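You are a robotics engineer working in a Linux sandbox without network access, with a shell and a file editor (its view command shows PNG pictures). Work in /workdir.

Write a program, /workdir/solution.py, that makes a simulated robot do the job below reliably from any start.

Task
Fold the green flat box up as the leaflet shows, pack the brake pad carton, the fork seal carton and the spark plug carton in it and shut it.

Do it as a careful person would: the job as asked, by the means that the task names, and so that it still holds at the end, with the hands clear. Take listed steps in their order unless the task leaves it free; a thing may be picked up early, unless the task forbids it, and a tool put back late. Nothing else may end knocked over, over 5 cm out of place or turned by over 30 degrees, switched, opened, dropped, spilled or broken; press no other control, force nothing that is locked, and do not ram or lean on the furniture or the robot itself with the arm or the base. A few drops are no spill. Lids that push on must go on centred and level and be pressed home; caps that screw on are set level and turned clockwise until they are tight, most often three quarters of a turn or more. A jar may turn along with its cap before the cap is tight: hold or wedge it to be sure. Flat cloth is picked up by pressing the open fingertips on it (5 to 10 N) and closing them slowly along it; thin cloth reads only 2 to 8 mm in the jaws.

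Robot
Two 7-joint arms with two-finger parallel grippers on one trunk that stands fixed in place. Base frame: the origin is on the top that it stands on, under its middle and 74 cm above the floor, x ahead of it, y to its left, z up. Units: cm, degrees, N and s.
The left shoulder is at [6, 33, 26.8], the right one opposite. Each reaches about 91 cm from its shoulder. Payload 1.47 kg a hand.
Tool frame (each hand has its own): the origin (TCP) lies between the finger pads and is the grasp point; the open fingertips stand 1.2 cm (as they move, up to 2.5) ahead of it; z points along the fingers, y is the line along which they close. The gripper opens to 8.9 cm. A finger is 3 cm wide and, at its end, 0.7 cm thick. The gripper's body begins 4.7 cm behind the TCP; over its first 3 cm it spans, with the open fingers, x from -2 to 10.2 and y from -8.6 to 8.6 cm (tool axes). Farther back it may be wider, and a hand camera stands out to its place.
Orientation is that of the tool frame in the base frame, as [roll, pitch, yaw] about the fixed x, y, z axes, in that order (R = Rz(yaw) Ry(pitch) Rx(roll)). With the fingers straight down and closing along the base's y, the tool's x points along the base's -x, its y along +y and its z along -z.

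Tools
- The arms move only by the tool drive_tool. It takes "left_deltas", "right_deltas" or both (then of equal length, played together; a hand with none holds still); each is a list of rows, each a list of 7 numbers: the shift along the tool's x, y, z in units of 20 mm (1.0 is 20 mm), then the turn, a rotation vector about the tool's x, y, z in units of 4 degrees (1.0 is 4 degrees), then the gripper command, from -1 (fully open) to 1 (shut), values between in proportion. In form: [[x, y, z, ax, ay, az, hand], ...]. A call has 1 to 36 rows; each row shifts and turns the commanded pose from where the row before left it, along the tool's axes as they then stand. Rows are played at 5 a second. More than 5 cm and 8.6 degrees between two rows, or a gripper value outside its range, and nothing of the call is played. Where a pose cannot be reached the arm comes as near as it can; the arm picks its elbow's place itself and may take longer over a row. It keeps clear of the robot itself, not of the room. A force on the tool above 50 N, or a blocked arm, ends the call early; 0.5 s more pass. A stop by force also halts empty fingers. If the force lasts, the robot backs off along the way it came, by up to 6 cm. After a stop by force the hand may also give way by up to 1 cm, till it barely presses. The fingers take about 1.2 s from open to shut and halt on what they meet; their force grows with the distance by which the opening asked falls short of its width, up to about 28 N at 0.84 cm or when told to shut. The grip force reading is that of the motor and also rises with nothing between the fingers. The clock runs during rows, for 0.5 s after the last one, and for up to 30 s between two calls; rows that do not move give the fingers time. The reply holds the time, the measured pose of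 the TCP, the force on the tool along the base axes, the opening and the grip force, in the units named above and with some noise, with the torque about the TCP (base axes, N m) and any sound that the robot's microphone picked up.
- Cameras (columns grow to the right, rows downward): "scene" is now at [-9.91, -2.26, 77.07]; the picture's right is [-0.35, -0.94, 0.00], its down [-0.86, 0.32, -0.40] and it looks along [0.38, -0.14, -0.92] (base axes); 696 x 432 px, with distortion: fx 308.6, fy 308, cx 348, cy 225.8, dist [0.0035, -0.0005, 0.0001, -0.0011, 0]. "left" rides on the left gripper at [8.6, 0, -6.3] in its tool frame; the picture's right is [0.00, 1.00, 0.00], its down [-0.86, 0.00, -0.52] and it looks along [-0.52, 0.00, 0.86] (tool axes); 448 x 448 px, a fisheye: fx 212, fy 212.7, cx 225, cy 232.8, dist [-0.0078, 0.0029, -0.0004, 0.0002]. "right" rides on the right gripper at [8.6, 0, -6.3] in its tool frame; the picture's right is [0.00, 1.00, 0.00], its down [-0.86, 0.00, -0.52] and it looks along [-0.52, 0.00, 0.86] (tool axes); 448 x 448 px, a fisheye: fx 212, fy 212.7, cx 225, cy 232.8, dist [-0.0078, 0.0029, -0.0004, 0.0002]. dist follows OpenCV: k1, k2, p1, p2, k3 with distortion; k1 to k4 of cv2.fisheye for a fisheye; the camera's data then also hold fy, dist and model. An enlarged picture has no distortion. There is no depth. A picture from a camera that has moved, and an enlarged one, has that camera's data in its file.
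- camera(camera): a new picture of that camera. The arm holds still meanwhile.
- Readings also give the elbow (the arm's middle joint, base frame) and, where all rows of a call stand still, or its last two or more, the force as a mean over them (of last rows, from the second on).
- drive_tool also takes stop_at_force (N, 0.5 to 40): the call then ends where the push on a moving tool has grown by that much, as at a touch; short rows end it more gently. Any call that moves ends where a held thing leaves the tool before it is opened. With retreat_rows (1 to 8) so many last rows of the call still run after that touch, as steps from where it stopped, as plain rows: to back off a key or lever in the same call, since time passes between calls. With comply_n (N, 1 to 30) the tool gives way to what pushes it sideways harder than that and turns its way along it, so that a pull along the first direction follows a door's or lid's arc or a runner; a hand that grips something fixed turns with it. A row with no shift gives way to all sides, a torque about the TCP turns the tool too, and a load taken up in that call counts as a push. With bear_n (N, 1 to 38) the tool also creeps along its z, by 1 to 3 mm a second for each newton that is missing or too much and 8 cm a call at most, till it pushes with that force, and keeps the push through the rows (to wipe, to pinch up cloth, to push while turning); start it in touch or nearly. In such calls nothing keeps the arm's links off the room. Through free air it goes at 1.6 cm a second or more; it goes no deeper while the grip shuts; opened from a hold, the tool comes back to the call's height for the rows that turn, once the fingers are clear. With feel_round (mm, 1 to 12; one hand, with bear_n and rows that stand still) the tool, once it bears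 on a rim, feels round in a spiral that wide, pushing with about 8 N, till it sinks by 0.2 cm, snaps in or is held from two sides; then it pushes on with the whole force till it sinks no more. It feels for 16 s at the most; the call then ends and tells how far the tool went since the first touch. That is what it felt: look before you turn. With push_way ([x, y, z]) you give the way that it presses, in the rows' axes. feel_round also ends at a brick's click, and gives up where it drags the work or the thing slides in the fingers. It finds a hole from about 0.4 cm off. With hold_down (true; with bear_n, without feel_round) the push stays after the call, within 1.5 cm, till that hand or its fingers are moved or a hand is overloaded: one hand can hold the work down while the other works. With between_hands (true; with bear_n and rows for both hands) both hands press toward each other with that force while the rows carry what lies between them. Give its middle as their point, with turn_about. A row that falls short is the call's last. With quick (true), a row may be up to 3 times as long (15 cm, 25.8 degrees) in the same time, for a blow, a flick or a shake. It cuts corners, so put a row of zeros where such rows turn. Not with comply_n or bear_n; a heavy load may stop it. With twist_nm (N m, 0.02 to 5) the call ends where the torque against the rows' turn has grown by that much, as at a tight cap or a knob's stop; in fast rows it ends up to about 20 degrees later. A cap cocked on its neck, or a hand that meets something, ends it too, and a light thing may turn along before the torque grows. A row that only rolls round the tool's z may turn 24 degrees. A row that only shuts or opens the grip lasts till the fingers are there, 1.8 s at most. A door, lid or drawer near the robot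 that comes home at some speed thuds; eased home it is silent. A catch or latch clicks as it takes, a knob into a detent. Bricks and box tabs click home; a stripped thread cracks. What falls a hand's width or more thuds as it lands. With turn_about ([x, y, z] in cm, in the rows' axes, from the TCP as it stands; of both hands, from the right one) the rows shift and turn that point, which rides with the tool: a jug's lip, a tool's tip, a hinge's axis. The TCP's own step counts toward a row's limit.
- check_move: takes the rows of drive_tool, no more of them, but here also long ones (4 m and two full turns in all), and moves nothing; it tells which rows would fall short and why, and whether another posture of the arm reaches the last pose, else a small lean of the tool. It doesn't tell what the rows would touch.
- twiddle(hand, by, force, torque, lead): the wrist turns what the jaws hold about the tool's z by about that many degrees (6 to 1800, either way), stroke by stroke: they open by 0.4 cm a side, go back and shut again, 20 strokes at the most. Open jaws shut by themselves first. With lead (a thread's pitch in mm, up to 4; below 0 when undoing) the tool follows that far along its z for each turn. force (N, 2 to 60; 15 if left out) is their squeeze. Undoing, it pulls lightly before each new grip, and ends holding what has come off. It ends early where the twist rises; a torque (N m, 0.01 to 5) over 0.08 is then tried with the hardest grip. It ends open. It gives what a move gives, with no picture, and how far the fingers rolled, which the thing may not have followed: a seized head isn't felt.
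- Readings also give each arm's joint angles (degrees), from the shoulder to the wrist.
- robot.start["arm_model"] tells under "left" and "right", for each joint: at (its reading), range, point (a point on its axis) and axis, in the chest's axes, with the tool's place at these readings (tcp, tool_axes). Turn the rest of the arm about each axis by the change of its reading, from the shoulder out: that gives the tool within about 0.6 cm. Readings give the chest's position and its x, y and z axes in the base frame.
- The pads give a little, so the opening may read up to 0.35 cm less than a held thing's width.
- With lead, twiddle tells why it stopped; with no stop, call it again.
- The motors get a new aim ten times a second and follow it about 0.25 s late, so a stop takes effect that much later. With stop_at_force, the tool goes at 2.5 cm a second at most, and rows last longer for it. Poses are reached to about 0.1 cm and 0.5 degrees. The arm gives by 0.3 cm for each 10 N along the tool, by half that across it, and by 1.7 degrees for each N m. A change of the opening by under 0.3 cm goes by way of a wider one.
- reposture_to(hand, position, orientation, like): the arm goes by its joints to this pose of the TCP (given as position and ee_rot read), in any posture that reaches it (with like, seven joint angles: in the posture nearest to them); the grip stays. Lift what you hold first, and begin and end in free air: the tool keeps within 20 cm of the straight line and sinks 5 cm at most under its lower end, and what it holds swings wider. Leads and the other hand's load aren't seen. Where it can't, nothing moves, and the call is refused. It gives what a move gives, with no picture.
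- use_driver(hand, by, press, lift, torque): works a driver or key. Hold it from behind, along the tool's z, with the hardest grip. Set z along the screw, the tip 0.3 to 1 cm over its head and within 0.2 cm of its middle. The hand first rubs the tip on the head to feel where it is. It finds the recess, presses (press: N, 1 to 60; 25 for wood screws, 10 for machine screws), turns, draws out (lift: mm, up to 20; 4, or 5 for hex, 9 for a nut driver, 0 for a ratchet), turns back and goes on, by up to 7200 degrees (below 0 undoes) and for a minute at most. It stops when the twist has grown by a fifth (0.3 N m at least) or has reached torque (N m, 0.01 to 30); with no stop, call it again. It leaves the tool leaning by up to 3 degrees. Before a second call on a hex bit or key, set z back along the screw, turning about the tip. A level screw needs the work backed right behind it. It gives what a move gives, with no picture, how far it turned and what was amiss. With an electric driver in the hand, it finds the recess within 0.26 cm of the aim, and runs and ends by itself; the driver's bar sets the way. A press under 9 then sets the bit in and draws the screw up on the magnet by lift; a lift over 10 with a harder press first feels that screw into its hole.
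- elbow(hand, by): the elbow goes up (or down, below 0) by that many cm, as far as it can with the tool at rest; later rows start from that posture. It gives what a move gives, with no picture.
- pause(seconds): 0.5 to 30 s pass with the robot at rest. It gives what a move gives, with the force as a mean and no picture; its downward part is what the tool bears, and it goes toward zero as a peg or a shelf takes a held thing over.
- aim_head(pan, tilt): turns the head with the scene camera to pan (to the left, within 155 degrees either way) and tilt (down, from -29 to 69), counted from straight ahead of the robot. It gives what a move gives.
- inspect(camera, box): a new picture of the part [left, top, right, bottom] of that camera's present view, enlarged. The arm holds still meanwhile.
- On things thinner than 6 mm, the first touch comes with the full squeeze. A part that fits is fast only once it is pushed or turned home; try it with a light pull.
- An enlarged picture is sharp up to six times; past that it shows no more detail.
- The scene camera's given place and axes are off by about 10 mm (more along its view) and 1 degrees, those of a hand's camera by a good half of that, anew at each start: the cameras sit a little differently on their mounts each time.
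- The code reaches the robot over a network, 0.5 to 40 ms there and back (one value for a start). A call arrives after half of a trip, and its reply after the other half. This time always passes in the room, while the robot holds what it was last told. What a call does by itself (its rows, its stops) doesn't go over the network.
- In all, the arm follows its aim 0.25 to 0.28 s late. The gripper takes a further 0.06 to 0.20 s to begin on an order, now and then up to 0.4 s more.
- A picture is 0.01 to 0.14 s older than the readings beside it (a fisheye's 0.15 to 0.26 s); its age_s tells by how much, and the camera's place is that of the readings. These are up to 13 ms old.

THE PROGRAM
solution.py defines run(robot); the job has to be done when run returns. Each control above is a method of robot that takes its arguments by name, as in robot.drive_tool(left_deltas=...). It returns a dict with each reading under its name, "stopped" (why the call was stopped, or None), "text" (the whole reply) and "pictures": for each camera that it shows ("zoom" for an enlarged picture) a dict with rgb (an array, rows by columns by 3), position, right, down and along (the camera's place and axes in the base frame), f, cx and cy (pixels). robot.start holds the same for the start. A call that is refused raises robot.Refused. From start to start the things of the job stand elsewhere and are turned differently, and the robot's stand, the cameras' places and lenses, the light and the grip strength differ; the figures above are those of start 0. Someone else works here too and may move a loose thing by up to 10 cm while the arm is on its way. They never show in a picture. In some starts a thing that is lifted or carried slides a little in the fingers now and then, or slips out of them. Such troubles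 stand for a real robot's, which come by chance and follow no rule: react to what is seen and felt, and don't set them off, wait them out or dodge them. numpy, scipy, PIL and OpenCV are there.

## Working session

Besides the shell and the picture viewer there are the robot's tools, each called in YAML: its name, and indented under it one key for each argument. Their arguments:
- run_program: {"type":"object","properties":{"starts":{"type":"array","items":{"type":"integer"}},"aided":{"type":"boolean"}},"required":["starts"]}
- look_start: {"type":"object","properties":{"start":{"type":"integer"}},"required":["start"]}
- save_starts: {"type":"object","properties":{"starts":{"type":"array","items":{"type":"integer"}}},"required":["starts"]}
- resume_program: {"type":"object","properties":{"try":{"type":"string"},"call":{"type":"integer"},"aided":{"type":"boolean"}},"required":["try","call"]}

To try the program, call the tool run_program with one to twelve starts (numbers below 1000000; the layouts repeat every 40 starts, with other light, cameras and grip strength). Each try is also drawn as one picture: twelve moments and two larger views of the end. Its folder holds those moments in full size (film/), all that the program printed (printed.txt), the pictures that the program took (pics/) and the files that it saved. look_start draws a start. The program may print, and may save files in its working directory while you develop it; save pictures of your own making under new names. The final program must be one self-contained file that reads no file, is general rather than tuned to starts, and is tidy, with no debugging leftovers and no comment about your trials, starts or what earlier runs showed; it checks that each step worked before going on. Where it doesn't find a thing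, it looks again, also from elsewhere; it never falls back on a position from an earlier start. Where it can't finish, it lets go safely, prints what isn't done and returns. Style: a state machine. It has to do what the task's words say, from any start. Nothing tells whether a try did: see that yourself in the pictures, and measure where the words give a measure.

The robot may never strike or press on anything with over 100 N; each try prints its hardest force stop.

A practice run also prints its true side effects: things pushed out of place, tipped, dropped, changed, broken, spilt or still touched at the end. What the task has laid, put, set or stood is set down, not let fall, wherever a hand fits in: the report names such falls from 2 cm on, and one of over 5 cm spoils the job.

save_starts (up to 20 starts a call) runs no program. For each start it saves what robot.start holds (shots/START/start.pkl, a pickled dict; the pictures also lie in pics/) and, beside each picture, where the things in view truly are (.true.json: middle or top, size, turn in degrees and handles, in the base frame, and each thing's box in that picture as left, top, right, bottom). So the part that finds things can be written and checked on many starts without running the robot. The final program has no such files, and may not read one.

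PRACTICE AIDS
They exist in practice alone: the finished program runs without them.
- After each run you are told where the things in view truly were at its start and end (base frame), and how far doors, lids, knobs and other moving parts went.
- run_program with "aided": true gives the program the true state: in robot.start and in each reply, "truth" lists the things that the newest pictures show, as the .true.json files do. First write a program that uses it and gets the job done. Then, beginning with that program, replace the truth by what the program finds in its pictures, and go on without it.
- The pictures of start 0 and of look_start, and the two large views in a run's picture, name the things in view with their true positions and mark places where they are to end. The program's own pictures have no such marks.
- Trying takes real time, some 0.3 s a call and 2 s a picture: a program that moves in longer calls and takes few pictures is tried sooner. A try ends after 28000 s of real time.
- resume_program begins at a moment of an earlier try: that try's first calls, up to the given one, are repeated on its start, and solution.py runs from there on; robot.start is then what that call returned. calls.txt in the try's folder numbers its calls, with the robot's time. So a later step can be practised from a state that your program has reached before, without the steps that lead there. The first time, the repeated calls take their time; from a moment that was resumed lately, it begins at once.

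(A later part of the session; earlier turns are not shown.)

```bash
cd /workdir && grep -vE "^ (carton)" runs/069_start68/log.txt | sed -n '/== fold lid \[/,$p' | cut -c1-150 | head -150
```

```text
t966 r1968 #666 == fold lid [35.4 -27.5 -1.2] 
 fit#114 n2 q0.84 err[0.1 -0.2] -0.2
 fit#116 n2 q0.83 err[0 -0.2] -0.1
 pinched t990 l tip[9.2 20.6 1.6] F[1 2 2] H[0 0 15] w0.2 | d[0 -0.2] RLW=90
 wall t996 l tip[9.1 15.9 10.1] F[2 6 1] H[-0 -2 16] w0.2 | d[0 -0.3] BW=47 L=-3
 let go t1000 l tip[9.1 15.6 17.2] F[0 1 -0] H[-1 -3 16] w3.2 | d[0 -0.3] BW=13
 on wall[0.2 -7.3 5.4] t1008 l tip[9.1 15.6 17.2] F[0 -1 0] H[-3 1 14] w3.2 | d[0 -0.3] 
 raised t1018 l tip[-0.2 11.6 17.4] F[-0 2 1] H[-3 -2 12] | d[0 -0.3] BW=76 L=10
 135 t1024 l tip[-0.1 5 9.7] F[1 2 1] H[-2 -2 12] | d[0 -0.3] BW=91 L=41
 157 t1028 l tip[0.1 5.8 6.7] F[-0 0 5] H[-0 -2 0] | d[0.1 -0.4] L=59
 on wall[-0 -6.9 5.3] t1032 l tip[0.1 5.8 6.7] F[0 1 5] H[-6 -3 13] | d[0.1 -0.4] LF=88
 tucked t1032 l tip[0.1 5.8 6.7] F[0 1 5] H[-6 -3 13] | d[0.1 -0.4] 
 159 t1034 l tip[0.4 4.8 7.2] F[-1 12 7] H[-2 -6 9] | d[0.3 -0.6] LBE=102 LF=90 RBE=102
 162 t1035 l tip[0.6 3.8 7.4] F[-2 19 14] H[ 2 -11 6] | d[0.4 -1.2] LBE=113 L=57 LF=98 RBE=113
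 165 t1036 l tip[0.7 3.3 7.5] F[-2 21 17] H[-0 -14 7] | d[0.5 -1.7] LBE=116 LF=102 RBE=115
 entered t1036 l tip[0.7 3.3 7.5] F[-2 21 17] H[-0 -14 7] | d[0.5 -1.7] 
 alone t1037 l tip[0.1 2.6 6.8] F[2 2 2] H[-0 0 -1] | d[0.1 -2.6] LBE=100 L=64 LF=60 RBE=100
 pressed t1045 l tip[0.2 -1.2 6.3] F[1 7 11] H[-1 -3 0] | d[0.3 -4.6] L=75 LF=107
 left t1054 l tip[-0.1 -1.3 13.5] F[0 -0 0] H[0 -1 0] | d[0.3 -4.1] BW=86 LBE=89 L=79 LF=89 RBE=89
fold: the lid did not go down
 fit#124 n6 q0.20 err[0.1 -2 ] 0.1
 fit#124 n6 q0.07 [36.6 -33.8 -45.8] err[-2.4 0.9] -41.8
 fit#124 n6 q0.00 [94.8 -36.5 60.2] err[-25 53.9] 64.2
 gauge True BW 89/86 L 81/79 LF 80/89
 fit#124 n6 q0.45 err[0.1 -3.2] 1.3
 fit#124 n6 q0.91 [35.6 -31.6 -4.6] err[0 0.2] -0.6
t1065 r2199 #734 == slide lid [35.6 -31.6 -4.6] [35.4 -27.2 -1.4]
 fit#125 n1 q0.84 err[0.1 -0.2] -0.3
 STOP in row 6 (right hand): changed by as much as was asked
slide: stopped in row 6 (right hand): the force on the tool changed by as much as was asked; the commanded pose now lies on the row's line, as far alo
 fit#131 n6 q0.85 err[0.1 -0.3] -0.6
 gauge True BW 81/86 L 81/80 LF 80/89
 fit#131 n6 q0.96 err[0.1 0.1] -0.7
t1119 r2280 #755 == slide lid [36.5 -32.2 -2.7] [35.4 -27.2 -1.4]
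 fit#132 n1 q0.82 err[0.1 -0.3] -0.3
 STOP in row 3 (right hand): changed by as much as was asked
slide: stopped in row 3 (right hand): the force on the tool changed by as much as was asked; the commanded pose now lies on the row's line, as far alo
 fit#138 n6 q0.94 err[0.1 0.1] -0.3
 gauge True BW 81/86 L 81/80 LF 80/89
 fit#138 n6 q0.90 err[0.1 0.2] -0.3
t1162 r2350 #774 == slide lid [37 -32.4 -1.3] [35.4 -27.2 -1.4]
 fit#139 n1 q0.81 err[0.1 -0.2] 0.0
 STOP in row 3 (right hand): changed by as much as was asked
slide: stopped in row 3 (right hand): the force on the tool changed by as much as was asked; the commanded pose now lies on the row's line, as far alo
 fit#145 n6 q0.79 err[-0.8 0 ] 0.3
 fit#145 n6 q0.91 [34.2 -31.9 -6.3] err[0.2 0.2] -0.3
 gauge True BW 81/86 L 81/80 LF 80/89
 fit#145 n6 q0.92 err[0.2 0.2] -0.3
t1208 r2418 #794 == fold lid [34.2 -31.9 -6.3] 
 fit#147 n2 q0.86 err[0 -0.1] -0.2
 fit#149 n2 q0.86 err[0 -0.2] -0.2
 pressed t1257 l tip[0.3 -1.3 7.1] F[-1 5 12] H[0 0 -1] | d[0 -0.2] BW=90 IW=84 L=75 LF=94 WT=95
 left t1265 l tip[-0.1 -1.5 13.6] F[-0 -1 1] H[-1 -1 -0] | d[0 -0.2] BW=80 L=60 LF=63
fold: the lid did not go down
 fit#156 n6 q0.43 err[-0 -0.3] -0.2
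 fit#156 n6 q0.44 [34.6 -32.5 -6.2] err[-0 -0.4] -0.2
 fit#156 n6 q0.41 [34.6 -32.5 -6.2] err[-0.1 -0.4] -0.2
 gauge False BW 87/80 L 78/60 LF 81/63
 fit#156 n6 q0.43 err[-0 -0.3] -0.2
 fit#156 n6 q0.44 [34.6 -32.5 -6.2] err[-0 -0.4] -0.2
 fit#156 n6 q0.41 [34.6 -32.5 -6.2] err[-0.1 -0.4] -0.2
 fit#162 n6 q0.50 err[-0.3 -0.6] -0.7
 fit#162 n6 q0.49 [34.9 -32.4 -6.8] err[-0.3 -0.5] -0.8
 fit#162 n6 q0.54 [34.9 -32.4 173.2] err[0.3 0.6] 179.2
 gauge False BW 87/51 L 78/47 LF 81/63
 fit#162 n6 q0.50 err[-0.3 -0.6] -0.7
 fit#162 n6 q0.49 [34.9 -32.4 -6.8] err[-0.3 -0.5] -0.8
 fit#162 n6 q0.54 [34.9 -32.4 173.2] err[0.3 0.6] 179.2
 fit#168 n6 q0.40 err[-0.5 -0.1] -0.7
 fit#168 n6 q0.41 [35 -32.9 -6.7] err[-0.5 -0.1] -0.7
 fit#168 n6 q0.57 [34.9 -31.7 173.8] err[0.3 1.2] 179.8
 fit#168 n6 q0.53 err[0.4 0.1] 179.1
 gauge True BW 89/51 L 81/47 LF 80/63
 fit#168 n6 q0.52 err[0.5 0 ] 179.1
 fit#168 n6 q0.57 [34.9 -31.8 173.8] err[0.3 1.1] 179.8
 fit#168 n6 q0.67 [34.7 -32.6 173.6] err[0.2 0.3] 179.6
 fit#168 n6 q0.54 err[0.4 0 ] 179.1
t1370 r2715 #858 == fold lid [34.9 -32.9 173.1] 
 fit#170 n2 q0.25 err[0.3 -0.1] 179.8
 fit#170 n2 q0.24 [34.7 -33.1 173.8] err[0.2 -0.1] 179.8
 fit#173 n3 q0.37 err[0.3 -0.1] 179.7
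 fit#173 n3 q0.37 [34.8 -33.1 173.7] err[0.3 -0.1] 179.7
fold: the box is not where it was
 fit#179 n6 q0.44 err[0.3 -0.1] 179.9
 fit#179 n6 q0.43 [34.8 -33.1 173.8] err[0.3 -0.1] 179.8
 fit#179 n6 q0.41 [34.6 -33.1 -6.1] err[-0.1 0.1] -0.1
 gauge True BW 81/78 L 41/59 LF 62/63
 fit#179 n6 q0.51 err[0.2 -0.1] 179.8
 fit#179 n6 q0.48 [34.7 -33.1 173.8] err[0.2 -0.1] 179.8
 fit#179 n6 q0.45 [34.7 -33.1 173.8] err[0.2 -0.1] 179.8
 fit#185 n6 q0.53 err[0.3 0.6] 179.0
 fit#185 n6 q0.00 [37.5 -29 205.5] err[4.4 2.3] -148.5
 fit#185 n6 q0.00 [35 -31.4 174.2] err[0.3 1.6] -179.8
 gauge True BW 89/51 L 89/47 LF 80/62
 fit#185 n6 q0.53 err[0.3 0.5] 179.0
 fit#185 n6 q0.00 [43.9 -28 125.4] err[1.4 10.6] 131.4
 fit#185 n6 q0.00 [43.7 -28.2 122.7] err[1 10.4] 128.7
 fit#191 n6 q0.55 err[0.3 0.1] 179.1
 fit#191 n6 q0.69 [34.8 -32.1 173.7] err[0.2 0.9] 179.7
 fit#191 n6 q0.55 [34.7 -32.8 -6.7] err[-0.2 -0.2] -0.7
 fit#191 n6 q0.42 err[0.2 0.2] 179.2
 gauge True BW 89/51 L 89/47 LF 80/62
 fit#191 n6 q0.50 err[0.2 0.2] 179.2
 fit#191 n6 q0.68 [34.7 -32.3 173.7] err[0.1 0.7] 179.7
 fit#191 n6 q0.52 [34.7 -32.8 -6.9] err[-0.2 -0.2] -0.9
 fit#191 n6 q0.45 err[0.1 0.2] 179.0
t1512 r2990 #915 == fold lid [34.6 -32.8 173 ] 
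 fit#193 n2 q0.28 err[0.1 -0.1] 179.9
 fit#193 n2 q0.28 [34.6 -33.2 173.9] err[0.1 -0.1] 179.9
 fit#196 n3 q0.44 err[0.1 -0.1] 179.8
 fit#196 n3 q0.43 [34.7 -33.2 173.8] err[0.1 -0.2] 179.8
fold: the box is not where it was
 fit#202 n6 q0.48 err[0.1 -0.2] 179.9
 fit#202 n6 q0.46 [34.8 -33.2 173.9] err[0.2 -0.2] 179.9
 fit#202 n6 q0.47 [34.6 -33.2 -6.2] err[0 0.2] -0.2
 gauge True BW 81/78 L 41/59 LF 62/62
 fit#202 n6 q0.55 err[0.1 -0.2] 179.9
 fit#202 n6 q0.58 [34.6 -33.2 173.8] err[0.1 -0.2] 179.8
 fit#202 n6 q0.49 [34.8 -33.2 173.9] err[0.2 -0.2] 179.9
 fit#202 n6 q0.55 err[0.1 -0.2] 179.9
t1568 r3107 #940 == fold lid [34.6 -33.2 173.9] 
 fit#204 n2 q0.20 err[0.1 0.6] 179.3
 fit#204 n2 q0.08 [28.4 -29.3 172.5] err[-6.4 2.8] 178.5
 fit#207 n3 q0.25 err[0.5 0.6] 179.6
 fit#207 n3 q0.15 [28 -29.4 173.7] err[-6.8 2.8] 179.7
fold: the box is not where it was
 fit#213 n6 q0.26 err[0.3 0.4] 179.5
 fit#213 n6 q0.15 [37.4 -30.5 146.2] err[1.2 3.7] 152.2
 fit#213 n6 q0.92 [34.6 -32.5 -6 ] err[-0.2 -0.4] 0.0
 gauge True BW 49/42 L 41/46 LF 62/63
 fit#213 n6 q0.91 err[-0.3 -0.3] -0.0
t1626 r3233 #967 == slide lid [34.7 -32.6 -6 ] [35.4 -27.2 -1.4]
 fit#214 n1 q0.74 err[-0.1 -0.2] 0.0
 fit#214 n1 q0.81 [34.5 -32.7 -6 ] err[-0.1 -0.2] 0.0
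 fit#215 n1 q0.86 err[0 -0.3] -0.1
t1676 r3281 #981 == fold lid [35.6 -27.2 -1.1] 
 fit#217 n2 q0.75 err[0 -0.2] -0.1
 fit#217 n2 q0.75 [35.6 -27.3 -1.1] err[0 -0.2] -0.1
 fit#217 n2 q0.75 err[0 -0.2] -0.1
 fit#219 n2 q0.75 err[0 -0.2] -0.1
 fit#219 n2 q0.75 [35.6 -27.3 -1.1] err[0 -0.2] -0.1
 fit#219 n2 q0.75 err[0 -0.2] -0.1
 on wall[0.3 -7.4 5.4] t1694 l tip[9.1 23.8 10 ] F[-0 -0 0] H[-6 1 15] | d[0 -0.2] BW=42 L=46
 raised t1702 l tip[0.1 11.6 17.2] F[-0 0 0] H[-3 0 14] | d[0 -0.2] BW=49
 STOP in row 24 (left hand): changed by as much as was asked
fold: stopped in row 24 (left hand): the force on the tool changed by as much as was asked; the commanded pose now lies on the row's line, as far alon
 fit#225 n6 q0.97 err[-0 -0.2] -0.2
 gauge True BW 57/51 L 41/47 LF 62/63
 fit#225 n6 q0.97 err[-0 -0.3] -0.2
t1723 r3393 #1013 == fold lid [35.7 -27.3 -1.2] 
```

```bash
cd /workdir && export OMP_NUM_THREADS=1 OPENBLAS_NUM_THREADS=1; cat /tmp/y1.py | cut -c1-200; python /tmp/y1.py 069_start66:0:yellow 069_start66:1:yellow 069_start66:3:yellow 069_start66:4:yellow 069_start66:7:yellow 069_start66:8:yellow 069_start66:9:yellow 069_start66:10:yellow; grep -HE "^ (157|tucked|159|162|173) " runs/06[4589]_*/log.txt | sed 's/runs\///; s/\/log.txt//; s/_start/:/' | awk '{k=$1; if($2=="157") printf "\n%s",k; m=$0; match(m,/tip\[[^]]*\]/); t=substr(m,RSTART+3,RLENGTH-3); match(m,/F\[[^]]*\]/); f=substr(m,RSTART,RLENGTH); l=""; if(match(m,/ L=[0-9]+/)) l=substr(m,RSTART,RLENGTH); lf=""; if(match(m,/ LF=[0-9]+/)) lf=substr(m,RSTART,RLENGTH); match(m,/d\[[^]]*\]/); d=substr(m,RSTART,RLENGTH); if($2=="157") printf " %s %s%s",t,d,l; else if($2=="tucked") printf "%s",lf; else printf " | %s%s",f,l}'
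```

```text
import sys; sys.path.insert(0,'/workdir/dev')
exec(open('/workdir/dev/vis.py').read())
def one(run,k):
    d=pickle.load(open(f'/workdir/runs/{run}/shot{k:03d}.pkl','rb')); arms={h:Arm(d['model'],h) for h in HANDS}
    (n,p),=d['pictures'].items(); d['name']=n; d['view']=View(p,d['mounts'][n].copy(),*blockers(arms,d['reading'],n))
    b=d['truth']['green flat box']; d['true']=vec(*b['centre'][:2],b['yaw'])
    d['tangles']={k:float(d['truth'].get('green flat box '+k,{}).get('now',0)) for k in PANELS}
    return d
if __name__=='__main__':
    ims=[];L=[]
    for a in sys.argv[1:]:
        r,k,col=a.split(':'); v=one(r if '_' in r else '064_start'+r,int(k))['view']; ims.append(draw(v,None,1)); L.append(a)
        if col: ims.append(Image.fromarray((128+127*v.evidence(col)*v.open).astype('u1'))); L.append('')
    mont(ims,'view/a.png',4,labels=L)

064:0: [0 5.6 6.4] d[-0.1 -0.1] L=65 | F[1 6 5] L=66 | F[0 6 4] L=71 | F[2 5 9]
064:15: [0 5.6 6.5] d[0.1 -0.3] L=63 | F[-1 7 7] L=64 | F[1 4 4] L=69 | F[1 8 10] L=76
064:27: [-0.1 5.7 6.4] d[-0.2 -0 ] L=66 | F[-0 4 4] | F[-0 4 4] L=71 | F[2 8 9]
064:3: [0.1 5.7 6.3] d[0.1 0.1] | F[0 0 -0] | F[-0 -1 -0] | F[-1 -1 -0]
064:7: [0.1 5.7 6.5] d[-0.1 -0.2] L=64 | F[1 7 5] | F[1 5 4] L=69 | F[-1 8 10]
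064:8: [-0.1 5.6 6.7] d[0 -0.2] L=62 | F[-0 11 8] | F[1 6 5] L=67 | F[0 6 6] L=76
065:12: [0.2 6 6.5] d[0.1 -0.2] L=62 | F[-1 8 6] | F[-1 3 4] L=67 | F[0 5 8] L=75
065:16: [-0 5.5 6.5] d[-0.3 0.1] L=66 | F[1 6 5] | F[0 3 2] L=70 | F[-0 5 7]
065:2: [-0 5.7 6.5] d[0.1 -0.3] L=64 | F[0 9 6] | F[1 5 4] L=68 | F[-1 6 8] L=76
065:24: [0 5.7 6.4] d[0.2 0.2] L=66 | F[0 9 7] | F[2 5 4] L=70 | F[-2 7 9]
065:25: [-0 5.5 6.4] d[-0.2 -0.2] L=65 | F[-0 6 6] L=66 | F[-0 4 5] L=70 | F[3 6 13]
065:3: [-0.1 5.8 6.4] d[-0.1 -0.3] L=65 | F[1 6 4] L=62 | F[0 6 5] L=66 | F[3 3 10] L=77
065:49: [0 5.7 6.6] d[0.1 -0.2] L=62
065:49: [0.1 5.7 6.4] d[0.1 -0.2] L=65 | F[2 7 4] L=65 | F[2 4 4] L=69 | F[-2 5 9] L=76
068:41: [0.1 5.6 6.3] d[0.1 -0.2] L=65 | F[-0 8 6] | F[1 4 4] L=70 | F[-2 8 10] L=77
068:44: [-0 5.7 6.5] d[0.1 -0.2] L=64 | F[1 7 6] L=63 | F[1 4 4] L=68 | F[-1 6 9] L=76
068:45: [0 5.8 6.3] d[-0.1 -0.1] L=66 | F[0 8 6] L=64 | F[-0 4 4] L=69 | F[2 4 9] L=77
068:51: [-0.1 5.8 6.3] d[0 -0] L=66 | F[-0 5 5] | F[0 4 3] L=71 | F[1 6 8]
068:53: [0.1 5.6 6.5] d[0.2 -0.2] L=64 | F[1 7 5] | F[1 5 4] L=69 | F[-1 6 6] L=76
068:54: [-0 5.7 6.4] d[-0.1 -0.2] L=65 | F[1 7 5] L=65 | F[-1 5 5] L=68 | F[1 4 8] L=76
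068:59: [-0.1 5.7 6.4] d[-0 -0.2] L=64 | F[-1 9 7] L=64 | F[0 5 5] L=69 | F[3 9 12]
068:63: [-0.1 5.8 6.6] d[-0 0] L=63 | F[-0 9 6] L=63 | F[1 6 6] L=68 | F[3 5 8]
068:73: [0.1 5.7 6.6] d[0.2 -0 ] L=62
068:73: [0.1 5.6 6.5] d[0.1 0 ] L=65
068:73: [-0.2 5.8 6 ] d[0.1 0.1] L=71 | F[1 6 6] | F[1 4 5] L=75 | F[-0 8 11] L=81
069:46: [0.1 5.4 6.5] d[-0.2 -0.2] L=65 | F[-1 6 4] L=65 | F[0 5 4] L=68 | F[-1 5 8]
069:57: [-0.2 5.8 6.3] d[0 -0.2] L=65 | F[-1 9 5] L=63 | F[-0 4 5] L=69 | F[6 5 14]
069:58: [0 5.7 6.5] d[0.1 0 ] L=64 | F[1 6 5] L=66 | F[-0 4 4] L=71 | F[-1 6 9]
069:60: [-0.1 5.8 6.6] d[-0.2 -0.1] L=62 | F[-0 8 4] | F[2 4 4] L=68 | F[-2 6 8] L=77
069:61: [-0.1 5.7 6.5] d[-0 -0.1] L=63 | F[-0 10 7] | F[-0 6 4] L=68 | F[-1 6 9] L=76
069:62: [-0 5.7 6.4] d[0 -0] L=66 | F[-1 6 6] L=64 | F[-1 6 5] L=69 | F[3 3 8] L=79
069:68: [0.1 5.8 6.7] d[0.1 -0.4] L=59 | F[-1 12 7] | F[-2 19 14] L=57
069:71: [0.1 5.7 6.5] d[0 -0.2] L=64 | F[0 10 7] | F[1 5 3] L=69 | F[0 6 7] L=77
069:76: [0.2 5.7 6.6] d[0.2 -0.1] L=62
069:76: [-0 5.6 6.4] d[0.1 -0 ] L=71 | F[-0 5 4] | F[0 7 4] L=70 | F[-2 5 8] L=78
```

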